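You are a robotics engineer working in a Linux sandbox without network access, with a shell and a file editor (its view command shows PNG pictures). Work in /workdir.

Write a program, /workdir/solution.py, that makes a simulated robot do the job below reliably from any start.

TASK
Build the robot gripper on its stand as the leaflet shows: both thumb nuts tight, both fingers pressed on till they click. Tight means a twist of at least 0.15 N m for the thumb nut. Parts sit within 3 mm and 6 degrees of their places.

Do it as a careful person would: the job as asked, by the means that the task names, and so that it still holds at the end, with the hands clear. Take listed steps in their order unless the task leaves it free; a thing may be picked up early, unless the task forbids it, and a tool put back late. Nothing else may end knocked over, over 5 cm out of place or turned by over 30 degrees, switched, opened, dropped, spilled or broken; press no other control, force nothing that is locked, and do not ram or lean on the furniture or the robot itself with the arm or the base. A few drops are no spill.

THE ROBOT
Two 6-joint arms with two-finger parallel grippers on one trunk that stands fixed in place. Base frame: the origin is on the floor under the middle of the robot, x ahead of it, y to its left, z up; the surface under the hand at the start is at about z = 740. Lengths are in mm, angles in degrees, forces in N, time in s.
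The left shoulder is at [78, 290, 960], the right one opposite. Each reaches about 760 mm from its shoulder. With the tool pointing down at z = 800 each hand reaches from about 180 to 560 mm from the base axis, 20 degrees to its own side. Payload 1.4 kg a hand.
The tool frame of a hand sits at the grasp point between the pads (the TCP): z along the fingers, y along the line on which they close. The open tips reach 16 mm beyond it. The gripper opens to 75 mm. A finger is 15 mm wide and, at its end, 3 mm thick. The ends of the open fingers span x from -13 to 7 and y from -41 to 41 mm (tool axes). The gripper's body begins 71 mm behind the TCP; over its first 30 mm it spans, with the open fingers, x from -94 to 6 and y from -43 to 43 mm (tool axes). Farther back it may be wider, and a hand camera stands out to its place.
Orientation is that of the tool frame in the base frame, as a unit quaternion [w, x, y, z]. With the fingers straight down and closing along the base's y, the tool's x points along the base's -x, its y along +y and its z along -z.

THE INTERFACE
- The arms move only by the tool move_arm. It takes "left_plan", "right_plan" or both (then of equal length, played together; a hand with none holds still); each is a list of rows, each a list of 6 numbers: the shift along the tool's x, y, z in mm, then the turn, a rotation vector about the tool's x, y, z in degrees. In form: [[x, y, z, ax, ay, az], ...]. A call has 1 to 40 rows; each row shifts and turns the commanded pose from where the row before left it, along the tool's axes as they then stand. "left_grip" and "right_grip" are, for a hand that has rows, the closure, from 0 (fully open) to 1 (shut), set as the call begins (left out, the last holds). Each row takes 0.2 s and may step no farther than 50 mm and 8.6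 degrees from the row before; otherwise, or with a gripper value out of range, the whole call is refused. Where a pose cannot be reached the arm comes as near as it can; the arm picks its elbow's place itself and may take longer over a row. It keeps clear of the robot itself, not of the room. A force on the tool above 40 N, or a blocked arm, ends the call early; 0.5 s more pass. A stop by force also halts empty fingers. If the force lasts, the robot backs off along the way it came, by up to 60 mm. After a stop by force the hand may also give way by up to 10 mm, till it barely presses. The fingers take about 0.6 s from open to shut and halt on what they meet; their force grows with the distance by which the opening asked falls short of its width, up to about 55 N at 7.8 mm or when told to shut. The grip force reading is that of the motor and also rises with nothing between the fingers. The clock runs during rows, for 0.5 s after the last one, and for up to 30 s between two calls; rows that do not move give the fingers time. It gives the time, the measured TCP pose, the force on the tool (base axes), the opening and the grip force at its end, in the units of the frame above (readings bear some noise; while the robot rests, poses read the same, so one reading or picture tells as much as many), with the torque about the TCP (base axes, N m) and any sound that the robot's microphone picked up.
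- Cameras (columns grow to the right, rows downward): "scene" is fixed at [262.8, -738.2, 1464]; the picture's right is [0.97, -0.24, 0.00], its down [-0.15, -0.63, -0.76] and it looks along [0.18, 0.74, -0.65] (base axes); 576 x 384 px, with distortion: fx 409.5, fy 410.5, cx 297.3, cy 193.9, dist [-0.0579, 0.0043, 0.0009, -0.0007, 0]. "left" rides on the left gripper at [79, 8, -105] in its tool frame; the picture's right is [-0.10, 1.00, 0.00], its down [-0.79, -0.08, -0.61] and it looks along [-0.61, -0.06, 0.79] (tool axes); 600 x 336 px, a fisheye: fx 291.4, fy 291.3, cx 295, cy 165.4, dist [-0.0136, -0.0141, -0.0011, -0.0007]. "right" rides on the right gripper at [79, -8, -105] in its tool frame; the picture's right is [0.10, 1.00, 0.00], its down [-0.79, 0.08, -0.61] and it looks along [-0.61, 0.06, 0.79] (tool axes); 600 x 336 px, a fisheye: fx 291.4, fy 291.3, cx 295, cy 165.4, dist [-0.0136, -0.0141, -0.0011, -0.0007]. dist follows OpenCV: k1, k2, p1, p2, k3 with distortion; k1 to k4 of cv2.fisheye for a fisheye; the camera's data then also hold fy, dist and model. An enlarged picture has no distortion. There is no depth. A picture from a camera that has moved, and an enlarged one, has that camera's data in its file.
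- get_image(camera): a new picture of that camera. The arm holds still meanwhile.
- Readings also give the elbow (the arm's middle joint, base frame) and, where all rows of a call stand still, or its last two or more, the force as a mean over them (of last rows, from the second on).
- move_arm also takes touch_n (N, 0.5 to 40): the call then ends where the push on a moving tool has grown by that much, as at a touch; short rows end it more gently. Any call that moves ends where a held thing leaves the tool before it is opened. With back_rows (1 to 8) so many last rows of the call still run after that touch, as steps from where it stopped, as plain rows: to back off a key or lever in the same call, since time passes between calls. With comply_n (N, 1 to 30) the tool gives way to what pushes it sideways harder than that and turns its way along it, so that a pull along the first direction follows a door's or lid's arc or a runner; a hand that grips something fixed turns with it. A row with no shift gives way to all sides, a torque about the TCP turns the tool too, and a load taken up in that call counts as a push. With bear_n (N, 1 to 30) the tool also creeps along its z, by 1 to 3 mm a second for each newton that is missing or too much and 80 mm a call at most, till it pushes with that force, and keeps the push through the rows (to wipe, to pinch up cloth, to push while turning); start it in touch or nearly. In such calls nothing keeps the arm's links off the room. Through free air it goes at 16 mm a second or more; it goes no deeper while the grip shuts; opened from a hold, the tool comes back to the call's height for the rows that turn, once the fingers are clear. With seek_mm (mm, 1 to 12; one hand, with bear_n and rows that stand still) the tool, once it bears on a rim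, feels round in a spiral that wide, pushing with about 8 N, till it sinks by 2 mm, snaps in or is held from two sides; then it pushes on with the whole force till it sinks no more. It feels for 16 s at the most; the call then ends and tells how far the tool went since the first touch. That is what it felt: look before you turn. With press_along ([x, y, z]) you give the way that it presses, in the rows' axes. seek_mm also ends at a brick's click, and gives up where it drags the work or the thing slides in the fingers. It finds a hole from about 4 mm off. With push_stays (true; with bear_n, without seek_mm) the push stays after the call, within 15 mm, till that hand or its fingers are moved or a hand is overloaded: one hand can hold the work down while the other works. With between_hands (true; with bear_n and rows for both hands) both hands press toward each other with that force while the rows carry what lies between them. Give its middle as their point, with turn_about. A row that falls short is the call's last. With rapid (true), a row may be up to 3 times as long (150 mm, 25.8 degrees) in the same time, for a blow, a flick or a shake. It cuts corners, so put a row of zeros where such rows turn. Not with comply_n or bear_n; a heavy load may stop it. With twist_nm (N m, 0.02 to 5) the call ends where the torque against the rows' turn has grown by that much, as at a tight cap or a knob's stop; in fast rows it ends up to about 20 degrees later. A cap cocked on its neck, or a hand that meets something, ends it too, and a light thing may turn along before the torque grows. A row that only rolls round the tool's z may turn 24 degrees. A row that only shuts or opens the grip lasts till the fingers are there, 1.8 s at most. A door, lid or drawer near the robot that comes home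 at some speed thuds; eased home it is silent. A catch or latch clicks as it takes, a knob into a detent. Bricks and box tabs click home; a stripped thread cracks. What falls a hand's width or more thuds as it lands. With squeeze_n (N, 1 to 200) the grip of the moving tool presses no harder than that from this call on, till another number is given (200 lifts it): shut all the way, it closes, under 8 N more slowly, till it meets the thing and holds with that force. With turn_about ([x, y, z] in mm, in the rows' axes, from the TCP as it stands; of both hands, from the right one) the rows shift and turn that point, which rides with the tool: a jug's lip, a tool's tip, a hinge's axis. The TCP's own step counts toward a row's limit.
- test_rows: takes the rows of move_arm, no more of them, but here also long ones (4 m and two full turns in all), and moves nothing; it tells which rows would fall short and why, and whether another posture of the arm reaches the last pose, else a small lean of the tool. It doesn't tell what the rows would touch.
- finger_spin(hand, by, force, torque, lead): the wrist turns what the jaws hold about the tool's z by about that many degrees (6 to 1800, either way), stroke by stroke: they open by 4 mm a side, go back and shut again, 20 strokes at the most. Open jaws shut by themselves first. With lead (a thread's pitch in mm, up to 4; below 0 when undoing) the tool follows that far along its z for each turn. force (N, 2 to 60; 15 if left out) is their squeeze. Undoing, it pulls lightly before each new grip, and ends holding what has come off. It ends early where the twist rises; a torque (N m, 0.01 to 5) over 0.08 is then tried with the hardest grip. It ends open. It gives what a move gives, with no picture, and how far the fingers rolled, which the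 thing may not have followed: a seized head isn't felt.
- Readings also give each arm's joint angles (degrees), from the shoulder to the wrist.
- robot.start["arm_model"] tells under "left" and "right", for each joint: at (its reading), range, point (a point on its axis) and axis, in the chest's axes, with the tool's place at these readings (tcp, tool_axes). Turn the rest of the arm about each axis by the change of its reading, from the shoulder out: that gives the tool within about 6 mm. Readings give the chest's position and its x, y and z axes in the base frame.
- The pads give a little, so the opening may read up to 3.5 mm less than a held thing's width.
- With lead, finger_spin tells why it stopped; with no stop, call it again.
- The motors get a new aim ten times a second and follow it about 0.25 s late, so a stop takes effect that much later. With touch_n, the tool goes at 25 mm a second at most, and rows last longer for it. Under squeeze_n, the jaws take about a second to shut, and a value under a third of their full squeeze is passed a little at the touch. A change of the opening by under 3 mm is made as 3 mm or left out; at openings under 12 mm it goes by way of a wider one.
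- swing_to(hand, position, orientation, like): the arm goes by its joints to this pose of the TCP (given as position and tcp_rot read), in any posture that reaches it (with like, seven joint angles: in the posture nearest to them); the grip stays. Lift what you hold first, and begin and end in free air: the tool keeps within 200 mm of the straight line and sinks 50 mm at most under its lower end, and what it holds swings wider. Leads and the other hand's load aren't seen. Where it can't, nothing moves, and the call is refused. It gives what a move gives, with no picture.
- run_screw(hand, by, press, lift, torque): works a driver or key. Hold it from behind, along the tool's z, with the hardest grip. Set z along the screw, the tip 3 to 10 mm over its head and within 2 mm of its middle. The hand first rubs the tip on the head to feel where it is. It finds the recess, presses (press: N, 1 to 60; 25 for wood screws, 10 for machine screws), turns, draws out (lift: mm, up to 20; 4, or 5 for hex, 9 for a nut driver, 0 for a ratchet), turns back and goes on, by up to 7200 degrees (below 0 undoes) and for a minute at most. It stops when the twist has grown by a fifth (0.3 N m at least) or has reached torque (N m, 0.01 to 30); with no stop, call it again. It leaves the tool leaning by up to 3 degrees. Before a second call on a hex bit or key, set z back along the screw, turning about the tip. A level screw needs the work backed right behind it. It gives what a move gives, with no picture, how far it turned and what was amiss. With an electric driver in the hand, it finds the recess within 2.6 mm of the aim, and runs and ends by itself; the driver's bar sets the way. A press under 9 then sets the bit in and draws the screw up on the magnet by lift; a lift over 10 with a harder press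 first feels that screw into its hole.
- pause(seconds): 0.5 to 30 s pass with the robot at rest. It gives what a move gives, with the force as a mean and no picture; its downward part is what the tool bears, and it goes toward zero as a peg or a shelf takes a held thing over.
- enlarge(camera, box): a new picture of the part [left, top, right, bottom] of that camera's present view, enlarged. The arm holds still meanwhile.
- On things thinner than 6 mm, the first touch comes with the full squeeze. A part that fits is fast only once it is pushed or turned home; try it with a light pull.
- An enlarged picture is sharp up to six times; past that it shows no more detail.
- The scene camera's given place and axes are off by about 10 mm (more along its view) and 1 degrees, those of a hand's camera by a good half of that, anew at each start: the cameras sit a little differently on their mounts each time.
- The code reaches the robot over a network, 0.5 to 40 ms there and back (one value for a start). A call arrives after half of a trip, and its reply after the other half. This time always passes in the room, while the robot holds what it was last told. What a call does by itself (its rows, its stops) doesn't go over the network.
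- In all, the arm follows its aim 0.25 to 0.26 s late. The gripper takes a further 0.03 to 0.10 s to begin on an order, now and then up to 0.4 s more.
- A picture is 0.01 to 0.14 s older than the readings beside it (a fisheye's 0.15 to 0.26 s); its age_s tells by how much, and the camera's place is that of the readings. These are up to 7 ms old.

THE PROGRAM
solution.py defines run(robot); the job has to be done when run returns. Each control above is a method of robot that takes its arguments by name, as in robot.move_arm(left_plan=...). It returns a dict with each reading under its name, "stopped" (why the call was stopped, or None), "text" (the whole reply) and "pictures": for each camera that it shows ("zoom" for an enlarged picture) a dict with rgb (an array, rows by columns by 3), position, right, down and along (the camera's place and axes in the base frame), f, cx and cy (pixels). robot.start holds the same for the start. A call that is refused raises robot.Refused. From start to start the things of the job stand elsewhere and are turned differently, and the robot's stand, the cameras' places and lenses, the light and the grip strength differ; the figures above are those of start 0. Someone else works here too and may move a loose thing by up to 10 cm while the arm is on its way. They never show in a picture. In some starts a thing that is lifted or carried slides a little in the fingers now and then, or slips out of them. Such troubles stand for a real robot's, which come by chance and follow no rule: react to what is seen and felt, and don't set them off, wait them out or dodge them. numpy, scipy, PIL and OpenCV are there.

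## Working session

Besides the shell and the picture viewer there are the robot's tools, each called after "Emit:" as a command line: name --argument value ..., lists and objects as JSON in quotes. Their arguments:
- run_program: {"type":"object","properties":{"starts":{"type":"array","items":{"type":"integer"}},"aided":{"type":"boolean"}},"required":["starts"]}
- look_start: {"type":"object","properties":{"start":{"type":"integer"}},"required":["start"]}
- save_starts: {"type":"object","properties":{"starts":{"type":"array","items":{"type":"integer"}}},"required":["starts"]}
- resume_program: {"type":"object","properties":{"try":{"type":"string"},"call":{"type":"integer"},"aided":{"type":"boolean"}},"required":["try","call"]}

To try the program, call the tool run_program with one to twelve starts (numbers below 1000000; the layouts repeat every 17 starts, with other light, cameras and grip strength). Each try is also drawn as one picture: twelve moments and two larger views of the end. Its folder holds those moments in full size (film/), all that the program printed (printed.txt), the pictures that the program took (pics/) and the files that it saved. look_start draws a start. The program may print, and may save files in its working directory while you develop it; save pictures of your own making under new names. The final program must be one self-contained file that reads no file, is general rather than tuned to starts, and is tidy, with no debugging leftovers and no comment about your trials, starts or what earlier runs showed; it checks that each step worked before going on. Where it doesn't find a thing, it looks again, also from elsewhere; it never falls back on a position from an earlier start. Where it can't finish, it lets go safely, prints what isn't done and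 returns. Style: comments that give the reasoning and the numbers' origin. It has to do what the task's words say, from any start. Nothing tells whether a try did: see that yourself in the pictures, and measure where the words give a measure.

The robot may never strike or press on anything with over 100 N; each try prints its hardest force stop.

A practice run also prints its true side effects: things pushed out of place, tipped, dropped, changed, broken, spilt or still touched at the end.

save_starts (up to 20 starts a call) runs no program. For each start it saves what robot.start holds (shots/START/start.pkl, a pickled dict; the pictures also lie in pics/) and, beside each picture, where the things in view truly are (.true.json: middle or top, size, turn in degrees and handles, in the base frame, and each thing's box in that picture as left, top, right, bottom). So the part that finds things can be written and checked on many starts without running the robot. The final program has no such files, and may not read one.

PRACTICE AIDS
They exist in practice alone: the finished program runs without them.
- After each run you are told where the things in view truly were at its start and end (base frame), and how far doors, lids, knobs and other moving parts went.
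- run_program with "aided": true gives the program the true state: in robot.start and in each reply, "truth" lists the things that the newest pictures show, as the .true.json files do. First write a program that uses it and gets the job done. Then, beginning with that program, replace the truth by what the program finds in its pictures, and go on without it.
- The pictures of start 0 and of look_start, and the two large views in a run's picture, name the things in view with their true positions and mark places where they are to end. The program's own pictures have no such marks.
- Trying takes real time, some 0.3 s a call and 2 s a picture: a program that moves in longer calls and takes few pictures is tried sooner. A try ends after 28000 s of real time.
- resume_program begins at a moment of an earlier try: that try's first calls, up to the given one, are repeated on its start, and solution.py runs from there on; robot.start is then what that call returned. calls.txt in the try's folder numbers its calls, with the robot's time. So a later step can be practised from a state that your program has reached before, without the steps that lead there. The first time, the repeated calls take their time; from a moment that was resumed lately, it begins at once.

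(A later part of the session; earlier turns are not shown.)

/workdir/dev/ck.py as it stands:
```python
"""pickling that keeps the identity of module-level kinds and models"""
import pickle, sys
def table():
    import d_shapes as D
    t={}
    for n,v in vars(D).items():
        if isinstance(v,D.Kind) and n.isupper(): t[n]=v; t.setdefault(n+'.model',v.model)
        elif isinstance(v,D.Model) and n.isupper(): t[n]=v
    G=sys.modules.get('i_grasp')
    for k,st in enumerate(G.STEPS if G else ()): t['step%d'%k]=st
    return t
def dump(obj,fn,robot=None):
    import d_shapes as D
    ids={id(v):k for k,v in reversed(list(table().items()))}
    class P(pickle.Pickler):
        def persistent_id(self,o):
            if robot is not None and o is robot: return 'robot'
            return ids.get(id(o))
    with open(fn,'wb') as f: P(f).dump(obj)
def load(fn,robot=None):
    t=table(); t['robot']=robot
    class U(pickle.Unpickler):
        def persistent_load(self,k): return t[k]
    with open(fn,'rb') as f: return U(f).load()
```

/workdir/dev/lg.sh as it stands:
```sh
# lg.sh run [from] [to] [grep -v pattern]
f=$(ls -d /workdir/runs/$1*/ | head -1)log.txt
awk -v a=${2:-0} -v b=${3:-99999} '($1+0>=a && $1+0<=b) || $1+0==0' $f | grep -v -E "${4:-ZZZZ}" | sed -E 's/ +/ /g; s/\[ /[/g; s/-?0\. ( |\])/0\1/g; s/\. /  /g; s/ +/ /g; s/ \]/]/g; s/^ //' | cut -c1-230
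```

```bash
cd /workdir; sh dev/lg.sh 044_start102 0 99999 'nudge|gate|blob|review|observe|guesses|resought|stroke|locate 0|at grip|watcher|checkpoint' | grep -v -E '^(File|~|\^|c\.|self|raise)' | cut -c1-200 | awk '$1>330 || $1+0==0' | head -150
```

```text
334 425.1 shut 55.50 56.00 32.50
336 426.8 in hand 0.84 [0.01 -0.24 0.11 0.36 -0.08 0.07] 55.50
336 426.8 plan shell@[558, 346, 763]/0.94 2.12 [[l seat 56 40 2.12]]
340 435.1 in hand 0.86 [0.06 -0.04 -0 -0.02 -0.28 -0.08] 55.50
355 448.2 dip to -1.80 [0.93 0.39 2.4 0.39 0.73 -0.05] [-4.1 2.4 1.6]
356 449.1 sink to -2.00 [1.03 -0.34 1.92 -0.29 -0.17 -0.05] [9.7 -3.2 -1.7]
358 449.1 down [0.44 -0.65 1.09 -0.54 -0.18 0]
363 453.3 pressed 6 False [0.2 -0.56 0.9 -0.28 -0.23 0.01]
368 457.4 SEATED shell [0.21 -0.46 -0.04 -0.05 -0.07 0.23] 0.81
368 457.4 plan deck@[419, 302, 748]/0.89 4.54 [[l [419 302.] 56 30 1.23] [l seat 56 30 3.32]]
376 468.3 shut 56.00 56.00 32.80
378 470.1 in hand 0.52 [-0.39 -0.24 0.26 0.11 0.01 0.1] 56.00
378 470.1 plan deck@[421, 300, 748]/0.89 3.36 [[l seat 56 30 3.36]]
382 477.3 in hand 0.49 [0.04 0.02 0.04 -0.01 0.04 -0.02] 56.00
413 503.7 dip to 29.90 [-0.43 0.89 27.4 0.08 0.88 -0.12] [-8.5 2.7 -1.9]
414 504.6 sink to 24.40 [0.06 -0.05 22.17 0.13 0.16 -0.17] [12.9 -5.2 -1.7]
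415 506.4 sink to -2.00 [-0.55 -0.37 0.27 0.12 0.01 -0.26] [1.8 0.6 2]
417 506.4 down [-0.79 0.43 0.88 0.04 -0.04 -0.18]
422 510.2 SEATED deck [-0.64 0.7 0.59 0.11 0.17 0.13] 0.76
422 510.2 plan pinion@[419, -29, 750]/0.73 1.66 [[l [419 -29.] 14 20 0.20] [l seat 14 20 1.46]]
431 524.0 shut 12.00 14.00 29.10
433 525.7 in hand 0.36 [-0.07 -0.19 -0.08 0.76 -0.07 3.07] 12.00
433 525.7 plan pinion@[418, -33, 750]/0.73 1.56 [[l seat 14 19 1.56]]
437 535.9 in hand 0.70 [0.03 -0.05 -0.06 1.92 -0.03 4.89] 12.00
468 561.0 dip to 4.20 [1.5 -0.67 9.32 0.24 0.93 0] [-5.3 4.3 1.7]
469 562.3 sink to -1.30 [1.82 -0.51 9.98 -0.3 -0.56 0] [10.1 -5.2 3.9]
471 562.3 down [1.31 -1.15 10.02 -0.05 -0.44 0]
488 578.7 dip to 4.20 [-0.98 0.67 0.54 1.55 1.19 0] [-9.5 5.6 -0.2]
489 579.6 sink to -1.30 [-0.37 -0.49 0.95 0.3 -0.22 0] [8.7 -5.5 1]
490 580.6 sink to -2.00 [-0.52 -0.97 -0.22 0.09 -0.12 0] [1.1 -2.1 4.9]
492 580.6 down [-0.05 -0.43 0.38 0.02 -0.48 0]
497 584.7 SEATED pinion [0.05 -0.21 0.28 0.23 0.12 0] 0.71
497 584.7 plan rack@[632, 442, 757]/0.85 1.97 [[l [632 442.] 8 30 0.44] [l seat 8 30 0.52]]
505 595.4 shut 7.50 8.00 42.10
507 597.1 in hand 0.63 [-0.67 -0.21 0.56 -0.07 -0.16 0.1] 7.50
507 597.1 plan rack@[631, 442, 757]/0.85 0.42 [[l seat 8 29 0.42]]
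511 606.4 in hand 0.73 [0.56 0 -1.18 -0.01 0.54 0.17] 7.50
521 613.2 dip to 5.10 [-1.76 -0.44 5.67 0.35 1.08 -0.12] [-2.9 1.9 0.4]
522 614.4 sink to -0.40 [-1.27 0 0.35 0.01 0.35 0.12] [7.8 -3.4 0.6]
523 615.3 sink to -2.00 [-1.38 -0.44 -0.32 0.04 0.37 0.3] [2.4 -0.7 5.6]
525 615.3 down [-0.38 0.82 0.29 -0.41 0.4 0.4]
530 619.6 SEATED rack [-0.35 1.07 0.1 -0.05 -0.41 0.5] 0.62
530 619.6 plan rack@[432, 490, 757]/0.73 2.72 [[l [432 490.] 16 30 0.44] [l seat 16 30 1.78]]
538 632.4 shut 15.20 16.00 31.20
540 634.1 in hand 0.76 [-0.07 -0.63 0.01 -0.49 0.17 0.16] 15.20
540 634.1 plan rack@[431, 490, 757]/0.73 0.98 [[l seat 16 30 0.98]]
544 645.3 in hand 0.66 [0.04 -0.03 0.04 -0.04 -0.4 -0.06] 15.20
574 671.1 dip to 5.10 [-0.85 0.23 6.2 0.27 0.85 0.29] [-5.2 4.7 0.6]
575 672.3 sink to -0.40 [0.3 -0.34 2.99 -0.06 -0.1 0.19] [8.2 -6.8 1.6]
576 673.2 sink to -2.00 [0.26 -0.34 1.6 0.05 -0.18 0.03] [-0.3 -2.4 6.9]
578 673.2 down [-0.09 0.98 0.18 -0.12 -0.05 0.09]
583 677.4 SEATED rack [0.07 1.11 0.18 -0.2 0.18 -0.3] 0.57
583 677.4 plan cover@[625, -336, 761]/0.81 9.63 [[r [625 -336.] 56 47 4.76 skew 12.81] [r seat 56 50 4.87]]
593 692.7 shut 56.00 56.00 32.30
595 694.4 in hand 0.58 [-1.78 0.15 -0.01 14.06 0.41 -3.48] 56.00
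597 698.2 in hand 0.56 [-0.67 -0.09 0.71 -1.75 0.22 -1.09] 56.00
601 703.8 HALT the cover had to be put down
605 708.5 plan finger pad@[425, -357, 753]/0.89 0.10 [[r [425 -357.] 16 10 0.05] [r [400 -320.] 16 10 0.05]]
611 718.4 shut 14.80 16.00 31.80
613 720.2 in hand 0.72 [-0.17 -0.25 0.16 1.04 -1.47 0.96] 14.80
613 720.2 plan finger pad@[428, -357, 753]/0.89 0.04 [[r [400 -320.] 16 9 0.04]]
615 722.8 in hand 0.67 [0.39 -0.05 -0.3 -0.37 -1.44 -0.28] 14.80
619 728.4 plan finger pad@[400, -320, 753]/0.89 0.10 [[r [400 -320.] 16 10 0.05] [r [400 -320.] 16 10 0.05]]
625 740.6 shut 14.80 16.00 32.30
627 742.3 in hand 0.60 [-0.3 0.17 0.62 1.88 -1.31 -0.48] 14.80
627 742.3 plan finger pad@[399, -319, 753]/0.89 0.04 [[r [400 -320.] 16 9 0.04]]
629 744.2 in hand 0.55 [0.52 -0.04 -0.69 0.23 -0.57 -0.39] 14.80
633 749.8 plan finger pad@[400, -320, 753]/0.89 0.10 [[r [400 -320.] 16 10 0.05] [r [400 -320.] 16 10 0.05]]
639 757.3 shut 14.80 16.00 32.20
641 759.1 in hand 0.65 [0.24 -0.22 -0.32 0.42 -3.01 1.02] 14.80
641 759.1 plan finger pad@[399, -320, 753]/0.89 0.02 [[r [400 -320.] 16 7 0.02]]
643 760.9 in hand 0.67 [-0.7 0.08 0.88 0.38 1.34 0.48] 14.80
647 766.5 plan finger pad@[400, -320, 753]/0.89 0.10 [[r [400 -320.] 16 10 0.05] [r [400 -320.] 16 10 0.05]]
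655 775.1 shut 14.80 16.00 30.30
657 776.8 in hand 0.67 [-1.67 0.53 0.42 0.26 -2.67 0.23] 14.80
657 776.8 plan finger pad@[398, -321, 753]/0.89 0.03 [[r [400 -320.] 16 8 0.03]]
659 778.7 in hand 0.65 [0.16 0.03 -0.25 0.06 -0.09 0.05] 14.80
663 784.2 plan finger pad@[400, -320, 753]/0.89 0.10 [[r [400 -320.] 16 10 0.05] [r [400 -320.] 16 10 0.05]]
669 791.6 shut 14.80 16.00 33.60
671 793.4 in hand 0.66 [-0.62 0.57 0.52 -0.28 -1.05 -0.31] 14.80
671 793.4 plan finger pad@[399, -320, 753]/0.89 0.04 [[r [400 -320.] 16 9 0.04]]
673 795.0 in hand 0.61 [0.18 -0 -0.2 0.2 -0.02 0.21] 14.80
677 800.8 plan finger pad@[400, -320, 753]/0.89 0.10 [[r [400 -320.] 16 10 0.05] [r [400 -320.] 16 10 0.05]]
685 809.3 shut 14.80 16.00 33.00
687 811.0 in hand 0.60 [0.69 -0.19 -0.19 0.84 -1.4 0.91] 14.80
687 811.0 plan finger pad@[399, -319, 753]/0.89 0.04 [[r [400 -320.] 16 9 0.04]]
689 812.7 in hand 0.62 [-0.12 -0.03 0.23 0.1 -0.03 0.08] 14.80
693 818.2 plan finger pad@[400, -320, 753]/0.89 0.10 [[r [400 -320.] 16 10 0.05] [r [400 -320.] 16 10 0.05]]
699 825.5 shut 14.80 16.00 32.10
701 827.3 in hand 0.62 [-0.37 0.55 -0.61 -0.26 -1 -0.17] 14.80
701 827.3 plan finger pad@[399, -321, 753]/0.89 0.04 [[r [400 -320.] 16 9 0.04]]
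703 828.9 in hand 0.60 [-0.02 -0.03 0.07 -0.05 0.03 -0.05] 14.80
707 834.5 plan finger pad@[400, -320, 753]/0.89 0.10 [[r [400 -320.] 16 10 0.05] [r [400 -320.] 16 10 0.05]]
713 841.6 shut 14.80 16.00 34.10
715 843.3 in hand 0.68 [-0.98 0.55 0.5 -0.26 -1.48 -0.39] 14.80
715 843.3 plan finger pad@[400, -321, 753]/0.89 0.04 [[r [400 -320.] 16 9 0.04]]
717 845.0 in hand 0.60 [0.09 -0.02 -0.08 -0.07 0.01 -0.05] 14.80
721 850.6 plan finger pad@[400, -320, 753]/0.89 0.10 [[r [400 -320.] 16 10 0.05] [r [400 -320.] 16 10 0.05]]
727 857.7 shut 14.50 16.00 31.50
729 859.5 in hand 0.63 [0.95 0.69 0.12 -1.56 -2.77 -0.13] 14.80
729 859.5 plan finger pad@[398, -320, 753]/0.89 0.03 [[r [400 -320.] 16 7 0.03]]
731 861.3 in hand 0.60 [-0.21 0.05 0.21 -0.49 1.34 -0.36] 14.80
735 866.9 plan finger pad@[400, -320, 753]/0.89 0.10 [[r [400 -320.] 16 10 0.05] [r [400 -320.] 16 10 0.05]]
741 874.0 shut 14.80 16.00 32.20
743 875.7 in hand 0.60 [1.56 0.42 -0.02 0.73 -1.34 -1.04] 14.80
743 875.7 plan finger pad@[399, -319, 753]/0.89 0.04 [[r [400 -320.] 16 9 0.04]]
745 877.3 in hand 0.59 [0.06 -0 -0.08 0.04 -0.06 0.09] 14.80
749 882.9 plan finger pad@[400, -320, 753]/0.89 0.10 [[r [400 -320.] 16 10 0.05] [r [400 -320.] 16 10 0.05]]
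755 890.2 shut 14.80 16.00 33.70
757 891.9 in hand 0.61 [-1.37 0.59 -0.71 -0.65 -2.25 -0.69] 14.80
757 891.9 plan finger pad@[398, -320, 753]/0.89 0.03 [[r [400 -320.] 16 8 0.03]]
759 893.8 in hand 0.59 [-0.2 -0.01 0.12 0.19 1.32 0.2] 14.80
763 899.6 plan finger pad@[400, -320, 753]/0.89 0.10 [[r [400 -320.] 16 10 0.05] [r [400 -320.] 16 10 0.05]]
769 905.6 STOP move_arm stopped in row 1 (right hand): the force on the tool passed its limit at 40 N (the readings are from after the stop); the commanded pose is now the measured one
769 905.6 TEXT [stops so far: 1, the hardest at 40 N stopped in row 1 (right hand): the force on the tool passed its limit at 40 N (the readings are from after the stop); the commanded pose is now the
769 905.6 shut 14.80 16.00 33.80
770 907.4 TEXT [stops so far: 1, the hardest at 40 N]
771 907.4 in hand 0.70 [1.33 0.6 2.5 0.75 -4.41 1.11] 14.80
771 907.4 plan finger pad@[399, -321, 753]/0.89 0.02 [[r [400 -320.] 16 6 0.02]]
772 908.8 TEXT [stops so far: 1, the hardest at 40 N]
773 909.9 TEXT [stops so far: 1, the hardest at 40 N]
774 909.9 in hand 0.73 [-0.23 0.01 -0.85 -0.52 -3.97 -0.28] 14.80
775 911.7 TEXT [stops so far: 1, the hardest at 40 N]
776 912.4 TEXT [stops so far: 1, the hardest at 40 N]
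777 913.6 TEXT [stops so far: 1, the hardest at 40 N]
778 915.5 TEXT [stops so far: 1, the hardest at 40 N]
778 915.5 plan finger pad@[400, -320, 753]/0.89 0.10 [[r [400 -320.] 16 10 0.05] [r [400 -320.] 16 10 0.05]]
779 917.5 TEXT [stops so far: 1, the hardest at 40 N]
780 918.3 TEXT [stops so far: 1, the hardest at 40 N]
782 920.4 TEXT [stops so far: 1, the hardest at 40 N]
784 921.6 TEXT [stops so far: 1, the hardest at 40 N]
786 924.5 TEXT [stops so far: 1, the hardest at 40 N]
786 924.5 shut 14.80 16.00 33.10
787 926.3 TEXT [stops so far: 1, the hardest at 40 N]
788 926.3 in hand 0.60 [-0.08 -0.24 -0.16 0.88 -2.76 0.92] 14.80
788 926.3 plan finger pad@[397, -323, 753]/0.89 0.03 [[r [400 -320.] 16 8 0.03]]
789 928.1 TEXT [stops so far: 1, the hardest at 40 N]
790 928.1 in hand 0.63 [-0.35 -0.02 0.39 0.05 1.35 0.03] 14.80
791 929.9 TEXT [stops so far: 1, the hardest at 40 N]
792 930.7 TEXT [stops so far: 1, the hardest at 40 N]
793 931.9 TEXT [stops so far: 1, the hardest at 40 N]
794 933.8 TEXT [stops so far: 1, the hardest at 40 N]
794 933.8 plan finger pad@[400, -320, 753]/0.89 0.10 [[r [400 -320.] 16 10 0.05] [r [400 -320.] 16 10 0.05]]
795 935.5 TEXT [stops so far: 1, the hardest at 40 N]
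796 936.3 TEXT [stops so far: 1, the hardest at 40 N]
798 938.4 TEXT [stops so far: 1, the hardest at 40 N]
800 939.7 TEXT [stops so far: 1, the hardest at 40 N]
802 942.4 TEXT [stops so far: 1, the hardest at 40 N]
802 942.4 shut 14.80 16.00 32.80
803 944.1 TEXT [stops so far: 1, the hardest at 40 N]
```

```bash
cd /workdir; sh dev/lg.sh 044_start113 0 99999 'nudge|gate|blob|review|observe|guesses|resought|stroke|locate 0|at grip|watcher|checkpoint|TEXT .stop|dip to|sink to' | grep -v -E '^(File|~|\^|c\.|self|raise)' | cut -c1-200 > tmp/l.txt; grep -c . tmp/l.txt; grep -E "HALT|SEATED|Stuck" tmp/l.txt | head -40; awk '$1>760 || $1+0==0' tmp/l.txt | head -90
```

```text
167
203 339.0 SEATED motor [-0.09 -0.56 -0.64 -0.18 -0.02 0] 0.68
310 440.1 SEATED capacitor [-0.72 2.2 0.25 4.81 0.29 0] 0.72
315 447.5 SEATED capacitor [-1.03 0.24 0.43 0.28 0.36 0] 0.70
357 491.1 SEATED driver board [0.55 0.06 -0.07 2.71 -0.1 0.23] 0.68
388 524.3 SEATED shell [0.23 -0.25 0.23 0.03 -0.13 -0.1] 0.74
432 575.5 SEATED deck [-0.06 -0.74 0.23 0.21 -0.22 0.21] 0.69
441 588.0 HALT the left hand missed the pinion
473 626.0 SEATED pinion [-0.11 0.1 0.08 0.13 -0.09 0] 0.56
523 676.9 SEATED rack [-0.26 0.07 0.22 0.19 -0.01 0.07] 0.60
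592 753.8 SEATED rack [-0.36 0.11 0.11 0.11 0.33 -0.05] 0.52
632 798.8 SEATED cover [0.41 -0.06 0.24 0.19 -0.21 0.47] 0.80
666 841.0 SEATED thumb nut [0.04 -0.03 0.13 0.04 0.25 0] 0.60
756 990.0 SEATED thumb nut [0.15 0.23 0.34 0.94 0.64 0] 0.59
865 1178.3 SEATED finger [0.05 -0.06 -0.32 -0.2 1.44 0.38] 0.79
936 1283.6 SEATED finger [0.41 0.22 -0.37 0.19 -0.93 -0.52] 0.77
940 1294.2 HALT the finger pad is not where it was
945 1302.0 HALT the finger pad lies the other way round
1086 1430.2 HALT the finger pad won't go in
1093 1446.6 HALT the finger pad had to be put down
i_grasp.Stuck: no grip brings the finger pad to its place
761 997.8 nut at 5.96 inf
773 1021.7 nut at 4.05 4.06
785 1048.2 nut at 2.09 2.15
794 1066.0 nut at 0.90 0.82
803 1086.4 STOP move_arm stopped in row 3 (right hand): the torque grew by the amount asked; the commanded pose is now the measured one
809 1096.4 STOP move_arm stopped in row 4 (right hand): the torque grew by the amount asked; the commanded pose is now the measured one
812 1100.3 plan finger@[534, -175, 747]/0.84 14.86 [[r [566 -184.] 16 46 8.27 skew 12.81] [r seat 16 50 5.70]]
818 1112.1 shut 15.10 16.00 30.20
820 1113.8 in hand 0.77 [-3.8 0.61 1.32 2.84 -0.04 -1.94] 15.10
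820 1113.8 plan finger@[533, -176, 747]/0.84 17.08 [[r [340 313.] 16 45 1.54] [r [340 313.] 16 45 2.10] [r seat 16 50 5.55]]
823 1127.7 in hand 0.75 [-0.3 -0.04 0.47 -0.24 -0.11 0.32] 15.10
827 1133.7 plan finger@[340, 280, 747]/0.84 8.54 [[r [340 313.] 16 45 2.10] [r seat 16 50 5.55]]
835 1141.8 shut 15.10 16.00 31.10
837 1143.5 in hand 0.71 [-0.5 0.19 0.95 -0.24 -0.18 -0.02] 15.10
837 1143.5 plan finger@[341, 281, 747]/0.84 4.70 [[r seat 16 50 4.70]]
841 1160.8 in hand 0.77 [0.46 -0.11 -0.7 0.2 0.2 0.2] 15.10
855 1169.6 down [0.17 0.21 0.91 0.41 0.77 0.16]
857 1172.8 TEXT [heard: snap]
860 1174.2 pressed 14 True [0.04 -0.22 -0.24 0.81 0.7 0.62]
860 1174.2 rack off by [0 0.82 0]
865 1178.3 SEATED finger [0.05 -0.06 -0.32 -0.2 1.44 0.38] 0.79
865 1178.3 plan finger@[370, -377, 747]/0.80 27.78 [[r [347 -401.] 36 31 1.26] [r [324 252.] 36 35 1.46] [l [324 252.] 16 35 2.25] [l seat 16 60 13.47]]
874 1197.8 shut 35.60 36.00 31.80
876 1199.5 in hand 0.77 [-0.46 0.01 -1.19 -0.35 -6.08 0.7] 35.60
876 1199.5 plan finger@[372, -376, 747]/0.80 28.42 [[r [300 -307.] 36 25 1.27] [r [300 -307.] 16 35 2.36] [r [340 280.] 16 60 6.23] [l [340 280.] 16 30 1.44] [l seat 16 30 0.94]]
878 1206.3 in hand 0.82 [0.54 0.13 -0.87 0.53 0.45 -0.13] 35.60
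882 1212.1 plan finger@[300, -340, 747]/0.80 20.15 [[r [300 -307.] 16 35 2.36] [r [340 280.] 16 60 6.23] [l [340 280.] 16 30 1.44] [l seat 16 30 0.94]]
890 1223.1 shut 15.10 16.00 33.10
892 1224.9 in hand 0.86 [0.56 -0.12 -0.07 -0.59 -1.61 0.45] 15.10
892 1224.9 plan finger@[298, -341, 747]/0.80 15.08 [[r [340 280.] 16 59 5.70] [l [340 280.] 16 30 1.44] [l seat 16 30 0.94]]
894 1233.8 in hand 0.87 [-0.55 0.2 0.55 0.26 1.83 -0.42] 15.10
898 1239.4 plan finger@[340, 280, 772]/0.80 1.38 [[l [340 280.] 16 30 0.44] [l seat 16 30 0.94]]
907 1253.9 shut 15.10 16.00 32.10
909 1255.7 in hand 0.69 [0.39 0.11 -0.46 -0.68 -0.28 -0.34] 15.10
909 1255.7 plan finger@[341, 282, 772]/0.80 0.96 [[l seat 16 30 0.96]]
913 1266.2 in hand 0.64 [-0.11 -0.01 0.12 -0.12 0.12 -0.32] 15.10
928 1278.6 TEXT [heard: snap]
931 1279.5 down [0.17 -0.24 -0.51 0.09 -0.69 -0.67]
931 1279.5 rack off by [0 0.82 0]
936 1283.6 SEATED finger [0.41 0.22 -0.37 0.19 -0.93 -0.52] 0.77
936 1283.6 plan finger pad@[543, -102, 752]/0.92 11.59 [[r [543 -102.] 16 10 2.32] [r [300 -340.] 16 10 0.15] [r [300 -340.] 16 20 0.20] [r seat 16 21 1.92]]
940 1294.2 HALT the finger pad is not where it was
942 1297.5 plan finger pad@[529, -162, 751]/0.76 18.65 [[r [532 -175.] 16 10 0.44] [r [300 -327.] 16 10 1.44] [r [300 -327.] 16 40 3.41] [r seat 16 51 5.48]]
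945 1302.0 locate 1 [61 82] 0.60 [-0.35 -0.18 0.91 0.16 0.78 -0.58]
945 1302.0 HALT the finger pad lies the other way round
945 1302.0 plan finger pad@[529, -163, 751]/0.76 15.74 [[r [525 -151.] 16 20 1.38] [r seat 16 71 14.35]]
951 1309.7 shut 14.40 16.00 30.80
953 1311.5 in hand 0.58 [1.59 0.19 -1.67 -0.11 -8.01 0.55] 14.40
953 1311.5 plan finger pad@[528, -164, 751]/0.76 10.64 [[r seat 16 63 10.64]]
958 1324.9 in hand 0.48 [0.23 -0.34 -0.31 -0.16 -0.24 -0.49] 14.40
975 1337.7 down [0.05 0.32 22.19 -0.67 -0.05 -0.98]
999 1358.4 down [0.17 1.32 22.45 -0.57 -0.81 -1.52]
1008 1364.0 down [-0.09 -0.54 22.66 -1.18 -0.47 -1.4]
1033 1387.5 down [1.06 0.22 22.97 0.56 -2.6 -1.12]
1049 1399.9 down [0.42 -0.25 22.98 -0.2 -1.56 -1.47]
1060 1406.5 down [-0.55 0.26 23.05 -0.55 -1 -1.03]
1084 1427.2 down [-23.58 -66.09 26.19 0.08 0.27 -0.39]
1086 1430.2 HALT the finger pad won't go in
1089 1440.7 in hand 0.47 [0.39 0.18 -3 0.87 -7.34 -0.52] 14.40
1093 1446.6 HALT the finger pad had to be put down
1096 1456.2 Traceback (most recent call last):
if self.leg(thing, step):
h, site = self.plan(thing, step)
i_grasp.Stuck: no grip brings the finger pad to its place
```

```bash
cd /workdir; sh dev/lg.sh 044_start115 0 99999 'nudge|gate|blob|review|observe|guesses|resought|stroke|locate 0|at grip|watcher|checkpoint|TEXT .stop|dip to|sink to' | grep -v -E '^(File|~|\^|c\.|self|raise)' | cut -c1-200 > tmp/l.txt; grep -c . tmp/l.txt; grep -E "HALT|SEATED|Stuck" tmp/l.txt | head -40; awk '$1>1080 || $1+0==0' tmp/l.txt | head -70
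```

```text
268
83 150.6 HALT the right hand missed the finger
93 162.8 HALT the right hand missed the finger
101 173.5 HALT the right hand missed the finger
111 185.8 HALT the right hand missed the finger
119 196.5 HALT the right hand missed the finger
127 207.5 HALT the right hand missed the finger
135 218.4 HALT the right hand missed the finger
145 230.3 HALT the right hand missed the finger
157 243.9 HALT the right hand missed the finger
165 254.7 HALT the right hand missed the finger
173 267.2 HALT the right hand missed the finger
231 332.7 SEATED motor [-0.65 -0.11 -0.76 -0.14 0.05 0] 0.66
262 364.3 SEATED capacitor [-0.03 0.49 0.54 0.03 0.51 0] 0.64
302 409.8 SEATED driver board [-0.19 -0.43 -0.15 -0.43 0.08 -0.02] 0.71
549 654.5 SEATED shell [0.18 -0.45 0.31 0 0.52 0.01] 0.73
554 661.6 HALT the deck is not where it was
561 674.0 HALT the deck is not where it was
568 686.6 HALT the deck is not where it was
612 736.5 SEATED deck [0.06 -0.98 0.28 -0.06 -0.48 -0.06] 0.83
649 777.8 SEATED pinion [0.19 -0.49 0.04 0.01 -0.05 0] 0.70
706 846.4 SEATED rack [-0.29 -0.78 -0.03 0.11 -0.65 -0.08] 0.68
743 884.7 SEATED rack [-0.36 0.06 0.07 -0.1 0.05 0.08] 0.63
813 966.7 SEATED cover [0.62 -0.02 1.01 0.5 -0.06 -0.08] 0.84
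844 1002.4 SEATED thumb nut [0.36 -0.16 0.18 0.35 0.43 0] 0.65
959 1188.9 SEATED thumb nut [-0.46 -0.8 0.22 0.11 0.36 0] 0.62
1111 1412.3 SEATED finger [0.06 -0.25 -0.41 -1.61 0.44 -0.92] 0.82
1180 1503.5 SEATED finger [0.11 -1.03 0.18 -0.42 -0.38 -0.37] 0.73
1193 1523.4 HALT out of the right arm's reach
1216 1555.1 HALT out of the right arm's reach
1405 1764.6 SEATED finger pad [1.23 -0.11 0.26 -0.05 -1.09 0.26] 0.78
1419 1787.7 HALT out of the right arm's reach
1526 1895.4 HALT the finger pad won't go in
1570 1936.3 SEATED finger pad [-9.79e+11 3.29e+12 -2.58e+14 4.49e-01 -2.09e-02 -1.97e-03] 0.29
1575 1943.0 SEATED finger pad [-1.54e+37 5.18e+37 -4.05e+39 -2.94e-01 2.64e-01 4.50e-03] 0.00
1575 1943.0 HALT the finger pad is not to be seen in its seat
i_grasp.Stuck: no grip brings the finger pad to its place
1085 1395.7 down [0.17 0.29 1.13 0.55 0.54 -0.05]
1087 1398.5 TEXT [heard: snap]
1090 1399.8 pressed 14 True [-0.02 -0.04 -0.35 0.57 1.23 -0.29]
1090 1399.8 rack off by [-0.01 -2.22 0]
1094 1402.1 rack off by [-0 -1.92 0]
1098 1404.1 rack off by [-0 -1.67 0]
1102 1406.2 rack off by [-0 -1.45 0]
1111 1412.3 SEATED finger [0.06 -0.25 -0.41 -1.61 0.44 -0.92] 0.82
1111 1412.3 plan finger@[420, -320, 747]/0.73 26.99 [[r [392 -304.] 16 12 0.94] [r [436 -292.] 16 15 1.56] [r [436 -292.] 16 45 2.04] [r [420 -320.] 16 50 2.67] [r [420 -320.] 9 30 1.44] [r seat 9 30 
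1121 1427.3 shut 15.20 16.00 32.30
1123 1429.1 in hand 0.85 [0.03 0.21 0.14 -0.42 0.85 -0.46] 15.20
1123 1429.1 plan finger@[419, -322, 747]/0.73 24.59 [[r [436 -292.] 16 11 0.81] [r [436 -292.] 16 45 2.04] [r [420 -320.] 16 50 2.67] [r [420 -320.] 9 30 1.44] [r seat 9 30 0.44]]
1125 1433.8 in hand 0.82 [0.25 -0.03 -0.05 -0.02 -0.86 -0.11] 15.20
1129 1439.3 plan finger@[420, -320, 747]/0.73 16.79 [[r [436 -292.] 16 45 2.04] [r [420 -320.] 16 50 2.67] [r [420 -320.] 9 30 1.44] [r seat 9 30 0.44]]
1135 1451.5 shut 14.90 16.00 32.50
1137 1453.2 in hand 0.69 [0.15 0.13 -0.18 0.13 -0.01 0] 14.90
1137 1453.2 plan finger@[420, -321, 747]/0.73 12.56 [[r [420 -320.] 16 50 2.67] [r [420 -320.] 9 30 1.44] [r seat 9 30 0.44]]
1139 1459.1 in hand 0.80 [-0.32 0.04 0.47 0.14 -0.06 0.03] 14.90
1143 1464.7 plan finger@[420, -320, 773]/0.73 1.89 [[r [420 -320.] 9 30 0.44] [r seat 9 30 0.44]]
1149 1474.9 shut 8.40 9.00 36.30
1151 1476.6 in hand 0.84 [-0.2 0.1 -0.49 0.01 -0 -0.16] 8.40
1151 1476.6 plan finger@[420, -322, 773]/0.73 0.45 [[r seat 9 30 0.45]]
1155 1485.3 in hand 0.79 [0.05 0.01 0.12 -0.03 0.19 0.02] 8.40
1170 1495.2 down [-0.2 0.08 1.42 0.21 -0.72 -0.19]
1172 1498.1 TEXT [heard: snap]
1175 1499.4 pressed 14 True [0.13 -0.94 0.23 0.16 -0.6 -0.28]
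1175 1499.4 rack off by [-0 -0.02 0]
1180 1503.5 SEATED finger [0.11 -1.03 0.18 -0.42 -0.38 -0.37] 0.73
1180 1503.5 plan finger pad@[437, -152, 753]/0.85 3.71 [[r [437 -152.] 16 40 0.86] [r seat 16 40 2.86]]
1186 1513.7 shut 14.90 16.00 33.80
1188 1515.4 in hand 0.69 [-2.52 0.52 3.48 -1.02 -4.37 1.08] 14.90
1188 1515.4 plan finger pad@[439, -150, 753]/0.85 2.78 [[r seat 16 36 2.78]]
1192 1523.4 in hand 0.69 [-0.65 0.33 2.02 -0.19 -3.04 -0.88] 14.90
1193 1523.4 HALT out of the right arm's reach
1193 1523.4 plan finger pad@[515, 26, 943]/0.85 13.78 [[r [360 -280.] 16 33 0.53] [l [360 -280.] 16 50 1.69] [l seat 16 50 4.55]]
1195 1529.3 in hand 0.68 [-0.19 0.09 1.34 -1.1 -2.88 0.35] 14.90
1199 1534.8 plan finger pad@[554, -220, 753]/0.76 12.58 [[r [554 -220.] 16 40 0.86] [r seat 16 40 11.73]]
1209 1547.2 shut 14.90 16.00 29.90
1211 1548.9 in hand 0.66 [-3.02 0.6 3.52 -0.04 -2.88 -0.95] 14.90
1211 1548.9 plan finger pad@[554, -220, 753]/0.76 2.92 [[r seat 16 38 2.92]]
1215 1555.1 in hand 0.77 [1.31 0.09 0.25 -0.91 -4.09 -0.02] 14.90
1216 1555.1 HALT out of the right arm's reach
1216 1555.1 plan finger pad@[510, 30, 945]/0.76 14.30 [[r [260 -130.] 16 33 2.24] [l [260 -130.] 23 40 1.93] [l seat 23 40 2.63]]
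1218 1561.7 in hand 0.64 [-0.23 -0.01 0.92 -0.83 -2.44 -0.44] 14.90
1222 1567.2 plan finger pad@[260, -130, 753]/0.76 4.06 [[l [260 -130.] 23 40 0.93] [l seat 23 40 2.63]]
1231 1584.3 shut 21.70 23.00 35.10
1233 1586.0 in hand 0.81 [-1.3 -0.34 1.61 1.07 -7.87 0.48] 21.70
1233 1586.0 plan finger pad@[262, -140, 753]/0.76 11.47 [[l [340 300.] 23 32 0.49] [l [340 300.] 23 40 0.85] [l seat 23 40 2.63]]
1235 1591.5 in hand 0.79 [0.16 -0.22 0.11 -0.73 -2.8 -0.51] 21.70
1239 1597.3 plan finger pad@[340, 300, 753]/0.76 3.98 [[l [340 300.] 23 40 0.85] [l seat 23 40 2.63]]
1247 1605.5 shut 21.70 23.00 33.10
1249 1607.2 in hand 0.72 [-1.06 -0.5 2.3 -0.52 -9.33 -0.04] 21.70
1249 1607.2 plan finger pad@[336, 305, 753]/0.76 11.43 [[l [340 300.] 23 30 0.46] [l [340 300.] 23 40 0.85] [l seat 23 40 2.63]]
1251 1609.4 in hand 0.84 [-0.13 0.03 0.44 0.19 -1.19 0.12] 21.70
1255 1614.9 plan finger pad@[340, 300, 753]/0.76 3.98 [[l [340 300.] 23 40 0.85] [l seat 23 40 2.63]]
1261 1621.9 shut 21.70 23.00 33.80
1263 1623.6 in hand 0.81 [-1.3 -0.54 2.52 0.04 -9.45 -0.28] 21.70
1263 1623.6 plan finger pad@[337, 305, 753]/0.76 11.43 [[l [340 300.] 23 30 0.46] [l [340 300.] 23 40 0.85] [l seat 23 40 2.63]]
1265 1625.8 in hand 0.83 [-0.12 -0.01 0.52 0.05 -1.18 0.03] 21.70
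1269 1631.3 plan finger pad@[340, 300, 753]/0.76 3.98 [[l [340 300.] 23 40 0.85] [l seat 23 40 2.63]]
1277 1639.8 shut 21.70 23.00 33.50
1279 1641.5 in hand 0.83 [-0.46 -0.55 1.73 0.35 -16.72 -0.06] 21.70
1279 1641.5 plan finger pad@[337, 305, 753]/0.76 10.22 [[l [340 300.] 23 23 0.63] [l [340 300.] 16 30 0.44] [l seat 16 30 2.14]]
1281 1644.5 in hand 0.86 [-0.36 0.03 0.39 0.14 1.23 0.05] 21.70
1285 1650.1 plan finger pad@[340, 300, 753]/0.76 2.59 [[l [340 300.] 16 30 0.44] [l seat 16 30 2.14]]
1291 1659.4 shut 14.60 16.00 32.70
1293 1661.1 in hand 0.76 [-1.66 -0.56 1.8 0.79 -4.35 1.17] 14.60
1293 1661.1 plan finger pad@[331, 303, 753]/0.76 5.47 [[l seat 16 26 5.47]]
1297 1670.6 in hand 0.71 [0.07 0.05 -0.1 0.18 -0.23 0.44] 14.60
1329 1695.6 down [0.22 -0.71 21.88 0.4 2.12 0.66]
```

```bash
cd /workdir; sh dev/lg.sh 044_start115 60 235 'nudge|gate|blob|review|observe|guesses|resought|stroke|watcher|checkpoint|TEXT .stop|dip to|sink to' | cut -c1-220 | head -90; cat dev/kv.py dev/pz.py
```

```text
76 139.2 plan finger@[638, -15, 747]/0.73 10.40 [[r [634 -48.] 36 48 6.95 skew 20.00] [r [404 -292.] 36 45 1.99]]
79 144.5 locate 0 [193 8 1 102] 0.79 [-0.4 0.73 0.69 -0.3 -0.11 0.08]
81 146.6 locate 0 [144] 0.73 [-0.19 1.73 -0.51 -0.18 0.02 0.15]
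81 146.6 at grip [-1.41 -0.11 -0.4 0.13 -0.1 -0.03]
82 149.4 shut 39.10 36.00 32.50
83 150.6 HALT the right hand missed the finger
84 152.5 plan finger@[641, -15, 747]/0.73 13.36 [[r [637 -48.] 36 48 9.90 skew 20.00] [r [404 -292.] 36 45 1.99]]
87 155.2 locate 0 [196 16 -2 104] 0.81 [-0.47 -1.56 -0.34 -1.47 -0.06 0.17]
89 157.3 locate 0 [183] 0.77 [-0.37 -0.19 0.77 -0.09 -0.07 0.16]
89 157.3 at grip [-2.42 -0.84 0.97 0.41 -0.39 -0.3]
91 158.6 locate 0 [183] 0.76 [0.15 -0.39 1.06 -0.11 -0.31 0.12]
91 158.6 at grip [0.32 0.63 0.64 0.22 0.2 0.12]
92 161.6 shut 38.80 36.00 32.70
93 162.8 HALT the right hand missed the finger
94 164.7 plan finger@[640, -14, 747]/0.73 14.89 [[r [635 -46.] 36 48 11.43 skew 20.00] [r [404 -292.] 36 45 1.99]]
97 167.4 locate 0 [196 18 5 106] 0.80 [-0.5 -0.02 -1.25 0.3 -0.06 0.05]
99 169.5 locate 0 [176] 0.75 [-0.24 -0.04 0.77 -0.31 -0.18 0.2]
99 169.5 at grip [-0.34 0.24 0.68 0.08 0.14 0.06]
100 172.4 shut 39.10 36.00 33.30
101 173.5 HALT the right hand missed the finger
102 175.4 plan finger@[639, -14, 747]/0.73 17.34 [[r [635 -47.] 36 48 13.89 skew 20.00] [r [404 -292.] 36 45 1.99]]
105 178.2 locate 0 [198 18 8 107] 0.80 [-0.31 -0.26 -0.11 -0.53 -0.13 0.04]
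107 180.3 locate 0 [144] 0.73 [-0.41 -0.38 0.85 -0.05 0.08 0.16]
107 180.3 at grip [-1.59 -1.69 0.23 0.42 -0.18 -0.01]
109 181.8 locate 0 [183] 0.77 [0.18 -0.46 0.01 -0.06 -0.59 0.15]
109 181.8 at grip [1.06 0.72 0.7 -0.12 0.12 0.37]
110 184.6 shut 38.80 36.00 33.10
111 185.8 HALT the right hand missed the finger
112 187.7 plan finger@[639, -14, 747]/0.73 19.69 [[r [634 -46.] 36 48 16.24 skew 20.00] [r [404 -292.] 36 45 1.99]]
115 190.4 locate 0 [193 12 0 107] 0.79 [-0.27 0.5 -0.54 0.24 -0.14 0.01]
117 192.5 locate 0 [181] 0.76 [-0.44 0.16 0.46 -0.2 -0.17 0.12]
117 192.5 at grip [-1.01 0.79 0.52 0.1 -0.09 0.1]
118 195.4 shut 39.10 36.00 32.80
119 196.5 HALT the right hand missed the finger
120 198.5 plan finger@[639, -14, 747]/0.73 22.23 [[r [634 -46.] 36 48 18.77 skew 20.00] [r [404 -292.] 36 45 1.99]]
123 201.2 locate 0 [195 17 1 104] 0.79 [-0.66 0.15 -0.77 0.32 -0.12 0.07]
125 203.3 locate 0 [175] 0.75 [-0.48 -0.51 1.79 -0.1 -0.59 0.23]
125 203.3 at grip [0.73 -0.23 0.82 0.06 -0.02 0.24]
126 206.4 shut 39.10 36.00 32.70
127 207.5 HALT the right hand missed the finger
128 209.4 plan finger@[639, -13, 747]/0.73 24.75 [[r [634 -45.] 36 48 21.30 skew 20.00] [r [404 -292.] 36 45 1.99]]
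131 212.2 locate 0 [194 14 2 100] 0.79 [-0.35 -0.56 -0.41 -1.28 -0.1 0.14]
133 214.4 locate 0 [190] 0.79 [-0.45 -0.11 0.59 0.11 -0.31 0.21]
133 214.4 at grip [-1.1 0.33 1.37 0.2 -0.16 -0.29]
134 217.2 shut 39.40 36.00 31.20
135 218.4 HALT the right hand missed the finger
136 220.3 plan finger@[639, -13, 747]/0.73 27.15 [[r [633 -45.] 36 48 23.70 skew 20.00] [r [404 -292.] 36 45 1.99]]
139 223.0 locate 0 [193 15 -1 102] 0.79 [-0.1 0.09 -0.18 -0.04 -0.11 0.04]
141 225.1 locate 0 [185] 0.77 [-0.44 0.37 0.42 -0.07 -0.54 0.16]
141 225.1 at grip [0.37 1.73 1.35 -0.06 0.06 -0.1]
143 226.3 locate 0 [145] 0.73 [0.18 -0.9 0.88 -0.04 -0 0.04]
143 226.3 at grip [-1.13 -0.71 -0.34 0.83 0.24 -0.09]
144 229.2 shut 38.80 36.00 32.70
145 230.3 HALT the right hand missed the finger
146 232.2 plan finger@[639, -12, 747]/0.73 29.65 [[r [633 -44.] 36 48 26.20 skew 20.00] [r [404 -292.] 36 45 1.99]]
149 235.0 locate 0 [197 24 12 104] 0.81 [-0.4 -1.24 0.01 -1.86 -0.16 0.22]
151 237.1 locate 0 [181] 0.76 [-0.3 -0.05 0.25 -0.26 -0.3 0.07]
151 237.1 at grip [-2.07 -0.62 1.5 0.18 -0.39 0.26]
153 238.5 locate 0 [141] 0.72 [0.24 -0.39 0.13 0.13 0.11 0.07]
153 238.5 at grip [-2.17 -0.85 0.4 0.15 -0.18 -0.26]
155 239.7 locate 0 [142] 0.72 [-0.13 0.69 -0.99 -0.17 0.01 0.08]
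155 239.7 at grip [-0.58 -0.37 0.15 0.17 0.25 -0.02]
156 242.8 shut 39.10 36.00 31.40
157 243.9 HALT the right hand missed the finger
158 245.8 plan finger@[639, -12, 747]/0.73 32.15 [[r [632 -45.] 36 48 28.70 skew 20.00] [r [404 -292.] 36 45 1.99]]
161 248.7 locate 0 [192 16 -2 106] 0.79 [-0.59 -0.96 1.84 -0.94 -0.15 0.15]
163 250.7 locate 0 [136] 0.70 [-0.11 -0.26 0.1 -0.09 -0.03 0.09]
163 250.7 at grip [-1.22 0.79 -0.63 0.14 -0.12 0.16]
164 253.6 shut 38.80 36.00 33.20
165 254.7 HALT the right hand missed the finger
166 256.6 plan finger@[639, -11, 747]/0.73 34.65 [[r [631 -42.] 36 48 31.20 skew 20.00] [r [404 -292.] 36 45 1.99]]
169 260.5 locate 0 [195 12 14 106] 0.81 [-0.48 -0.63 0.45 -0.55 -0.1 0.17]
171 262.6 locate 0 [135] 0.70 [-0.24 -0.09 0.3 0.03 0.01 0.1]
171 262.6 at grip [-1.82 0.5 -0 0.07 -0.03 0]
172 265.7 shut 39.10 36.00 32.40
173 267.2 HALT the right hand missed the finger
174 269.1 plan finger@[639, -10, 747]/0.73 36.63 [[r [631 -42.] 36 48 33.18 skew 10.00] [r [404 -292.] 36 45 1.99]]
177 273.0 locate 0 [181 13 16 100] 0.81 [-0.59 0.12 0.37 -0.96 -0.11 0.15]
179 275.1 locate 0 [190] 0.81 [-0.07 0.36 0.84 -0.72 -0.25 0.17]
179 275.1 at grip [-0.31 -0.96 1.23 0.81 -0.06 0.45]
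180 278.0 shut 35.60 36.00 32.80
182 279.9 in hand 0.81 [1.53 0.08 -1.57 -0.35 0.93 0.19] 35.60
182 279.9 plan finger@[640, -9, 747]/0.73 2.10 [[r [392 -304.] 36 49 2.10]]
184 285.8 in hand 0.79 [-0.3 0.07 0.45 -0.3 -0.1 -0.05] 35.60
188 291.5 plan motor@[545, 286, 769]/0.72 0.40 [[l [545 286.] 30 20 0.20] [l seat 30 20 0.20]]
191 294.9 locate 0 [205] 0.76 [2.07 -1.47 -1.79 -0.15 -0.17 0.01]
193 296.9 locate 0 [221] 0.75 [0.16 0.79 0.59 -0.11 -0.57 -0.01]
193 296.9 at grip [0.07 1.66 -1.52 -0.1 0.34 -0.29]
195 298.2 locate 0 [225] 0.76 [0.53 0.03 0.32 -0.29 -0.6 -0.13]
195 298.2 at grip [-0.02 0.02 -1.12 0.5 0.31 -0.29]
"""kv.py run pattern-or-numbers... [size=] [cols=] [raw] -> tmp/m.png of kept pictures with overlays"""
import sys; sys.path[:0]=['/workdir/src','/workdir/dev']
from viz import *
from i_grasp import *
import ck,glob,os
def loadk(f):
    d=ck.load(f); p=Picture.__new__(Picture); p.rgb=cv2.imdecode(d['jpg'],1)[...,::-1].copy(); p.f=d['f']; p.centre=d['centre']; p.size=np.array(p.rgb.shape[1::-1]); p.pose=d['pose']; p.grey=d['grey']
    p.hand=(hand_model(round(d['width'],1)),inv(d['mount'])); return p,d['solids']
if __name__=='__main__':
    o=dict(a.split('=') for a in sys.argv[2:] if '=' in a); run=glob.glob('/workdir/runs/'+sys.argv[1]+'*')[0]
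    fs=sorted(glob.glob(run+'/k/*.pkl'),key=lambda f:int(os.path.basename(f).split('_')[1]))
    sel=[]
    for a in sys.argv[2:]:
        if '=' in a: continue
        if a[0].isdigit():
            lo,hi=(a.split('-')*2)[:2]; sel+=[f for f in fs if int(lo)<=int(os.path.basename(f)[:4])<=int(hi)]
        else: sel+=[f for f in fs if a in os.path.basename(f)]
    size=int(o.get('size',400)); ims=[]
    for f in sel:
        p,solids=loadk(f); k=size/p.size.max()
        ims.append(overlay(p,[] if o.get('raw') else solids,k,gamma=1))
    mont(ims,int(o.get('cols',3)),labels=[os.path.basename(f)[:-4] for f in sel]); print(len(ims))
"""crops of the first solid in kept pictures, brightened: pz.py run:n run:n ... [ov=1]"""
from kv import *
o=dict(a.split('=') for a in sys.argv[1:] if '=' in a); ims=[]; labs=[]
for a in sys.argv[1:]:
    if '=' in a: continue
    r,n=a.split(':'); n,j=(n.split('.')+['0'])[:2]; f=sorted(glob.glob(sorted(glob.glob('/workdir/runs/*%s'%r))[-1]+'/k/%04d_*'%int(n)))[int(j)]; p,s=loadk(f)
    size=int(o.get('size',420))
    if o.get('ov'): im=overlay(p,s[:1],crop=size,gamma=.45,others=s[1:])
    else:
        m=copy(s[0][0]); m.pieces=[]; im=overlay(p,[(m,s[0][1])],crop=size,gamma=float(o.get('g',.4)))
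    ims.append(im); labs.append(a+' '+os.path.basename(f)[:4])
mont(ims,int(o.get('cols',3)),labels=labs)
```

```bash
cd /workdir; sh dev/lg.sh 044_start115 300 590 'nudge|gate|observe|guesses|resought|stroke|watcher|checkpoint|TEXT .stop|dip to|sink to|at grip' | cut -c1-200 | awk 'NR<40 || $1>520'
```

```text
302 409.8 SEATED driver board [-0.19 -0.43 -0.15 -0.43 0.08 -0.02] 0.71
302 409.8 plan shell@[692, 307, 763]/0.90 2.81 [[l [692 307.] 56 40 1.64] [l seat 56 40 1.17]]
305 415.1 locate 0 [202] 0.96 [1.69 0.11 -1.04 0.17 -0.17 -0.12]
307 417.2 locate 0 [197] 0.84 [-0.12 -0.66 -0.78 0.1 0.02 0.03]
308 419.7 shut 55.50 56.00 32.60
310 421.6 in hand 0.87 [-0.51 -0.14 -0.09 -0.26 0.2 -0.06] 55.50
310 421.6 plan shell@[694, 307, 763]/0.90 1.17 [[l seat 56 40 1.17]]
314 430.4 in hand 0.31 [1.62 -0.27 0.13 -0.1 0.47 0.36] 54.90
367 479.5 down [0.06 -0.76 20.44 0.13 1.42 -0.05]
420 528.9 down [-0.23 -1.76 20.3 0.32 1.1 -0.07]
473 582.1 down [-0.02 -5.06 18.75 -1.69 1.09 -0.01]
528 637.9 down [0.56 -3.84 2.08 1.34 -0.77 0.08]
544 650.5 down [0.28 -0.31 0.04 -0.04 0.42 -0.01]
549 654.5 SEATED shell [0.18 -0.45 0.31 0 0.52 0.01] 0.73
549 654.5 plan deck@[397, 423, 748]/0.91 5.00 [[l [397 423.] 56 40 1.71] [l seat 56 40 3.29]]
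552 659.5 locate 0 [329] 0.77 [-0.55 -2.01 0.07 -0.1 -0.17 -0.18]
554 661.6 locate 0 [-64] 0.06 [-6.37 -4.78 3.9 -0.05 -0.31 1.05]
554 661.6 HALT the deck is not where it was
556 664.4 review []
556 664.4 blob brass [241 505.] []
556 664.4 blob brass [246 415.] []
556 664.4 blob wood [242 503.] []
556 664.4 blob wood [247 411.] []
556 664.4 blob black [247 463.] []
556 664.4 blob black [399 417.] []
556 664.4 blob black [446 395.] []
556 664.4 blob grey [420 432.] [[deck 0.82]]
556 664.4 blob grey [248 459.] [[deck 0.33]]
556 664.4 blob grey [526 113.] []
556 664.4 blob grey [543 229.] []
556 664.4 plan deck@[428, 417, 748]/0.82 5.06 [[l [428 417.] 56 10 0.43] [l seat 56 10 4.63]]
559 671.9 locate 0 [540 141 140] 0.84 [0.41 -1.1 -0.25 -0.35 -0.05 0.17]
561 674.0 locate 0 [-24] 0.17 [-6.8 1.28 -0.34 -0.09 0.08 0.44]
561 674.0 HALT the deck is not where it was
563 676.7 review []
563 676.7 blob brass [460 634.] []
563 676.7 blob wood [429 602.] []
563 676.7 blob wood [244 412.] []
563 676.7 blob black [454 406.] []
563 676.7 blob black [428 602.] []
563 676.7 blob black [244 412.] []
563 676.7 blob grey [453 406.] [[deck 0.78]]
563 676.7 blob grey [425 597.] []
563 676.7 blob grey [254 402.] []
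563 676.7 blob grey [225 425.] []
563 676.7 plan deck@[443, 416, 748]/0.78 7.50 [[l [443 416.] 56 40 4.21] [l seat 56 40 3.29]]
566 684.5 locate 0 [319 100 99] 0.76 [0.23 -0.67 0.38 -0.09 -0.02 -0.02]
568 686.6 locate 0 [-67] 0.06 [-2.04 -5.95 2.28 0.02 0.09 1.7]
568 686.6 HALT the deck is not where it was
570 689.3 review []
570 689.3 blob black [443 411.] []
570 689.3 blob black [493 376.] []
570 689.3 blob black [461 461.] []
570 689.3 blob grey [459 425.] [[deck 0.77]]
570 689.3 blob grey [503 110.] []
570 689.3 blob grey [442 219.] []
570 689.3 plan deck@[470, 408, 748]/0.77 7.56 [[l [470 408.] 56 10 2.93] [l seat 56 10 4.63]]
573 696.8 locate 0 [525 141 141] 0.81 [-0.14 -0.59 -0.21 -0.25 -0.04 0.09]
575 698.9 locate 0 [429] 0.74 [-0.4 -1.74 -0.15 -0.41 -0.07 -0.31]
577 700.2 locate 0 [457] 0.75 [-0.15 0.31 0.84 -0.08 -0.04 -0.02]
578 702.9 shut 55.80 56.00 34.40
580 704.6 in hand 0.75 [-0.18 -0.06 0.14 -0.22 0.06 0] 55.80
580 704.6 plan deck@[472, 408, 748]/0.77 3.55 [[l seat 56 10 3.55]]
585 716.1 in hand 0.72 [0.06 -0.05 -0.17 0.18 -0.03 0.07] 55.80
File "/workdir/dev/devrun.py", line 33, in run
c.bring(step.kind,step)
~~~~~~~^^^^^^^^^^^^^^^^
File "/workdir/src/l_main.py", line 93, in bring
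if self.leg(thing, step):
~~~~~~~~^^^^^^^^^^^^^
File "/workdir/src/l_main.py", line 54, in leg
h, site = self.plan(thing, step)
~~~~~~~~~^^^^^^^^^^^^^
File "/workdir/src/i_grasp.py", line 199, in plan
raise Stuck("no grip brings the %s to its place" % thing.kind.name)
i_grasp.Stuck: no grip brings the finger pad to its place
```

```bash
cd /workdir; python dev/kv.py 044_start115 552 554 559 561 566 568 310 314 315 cols=3 size=420
```

```text
9
```

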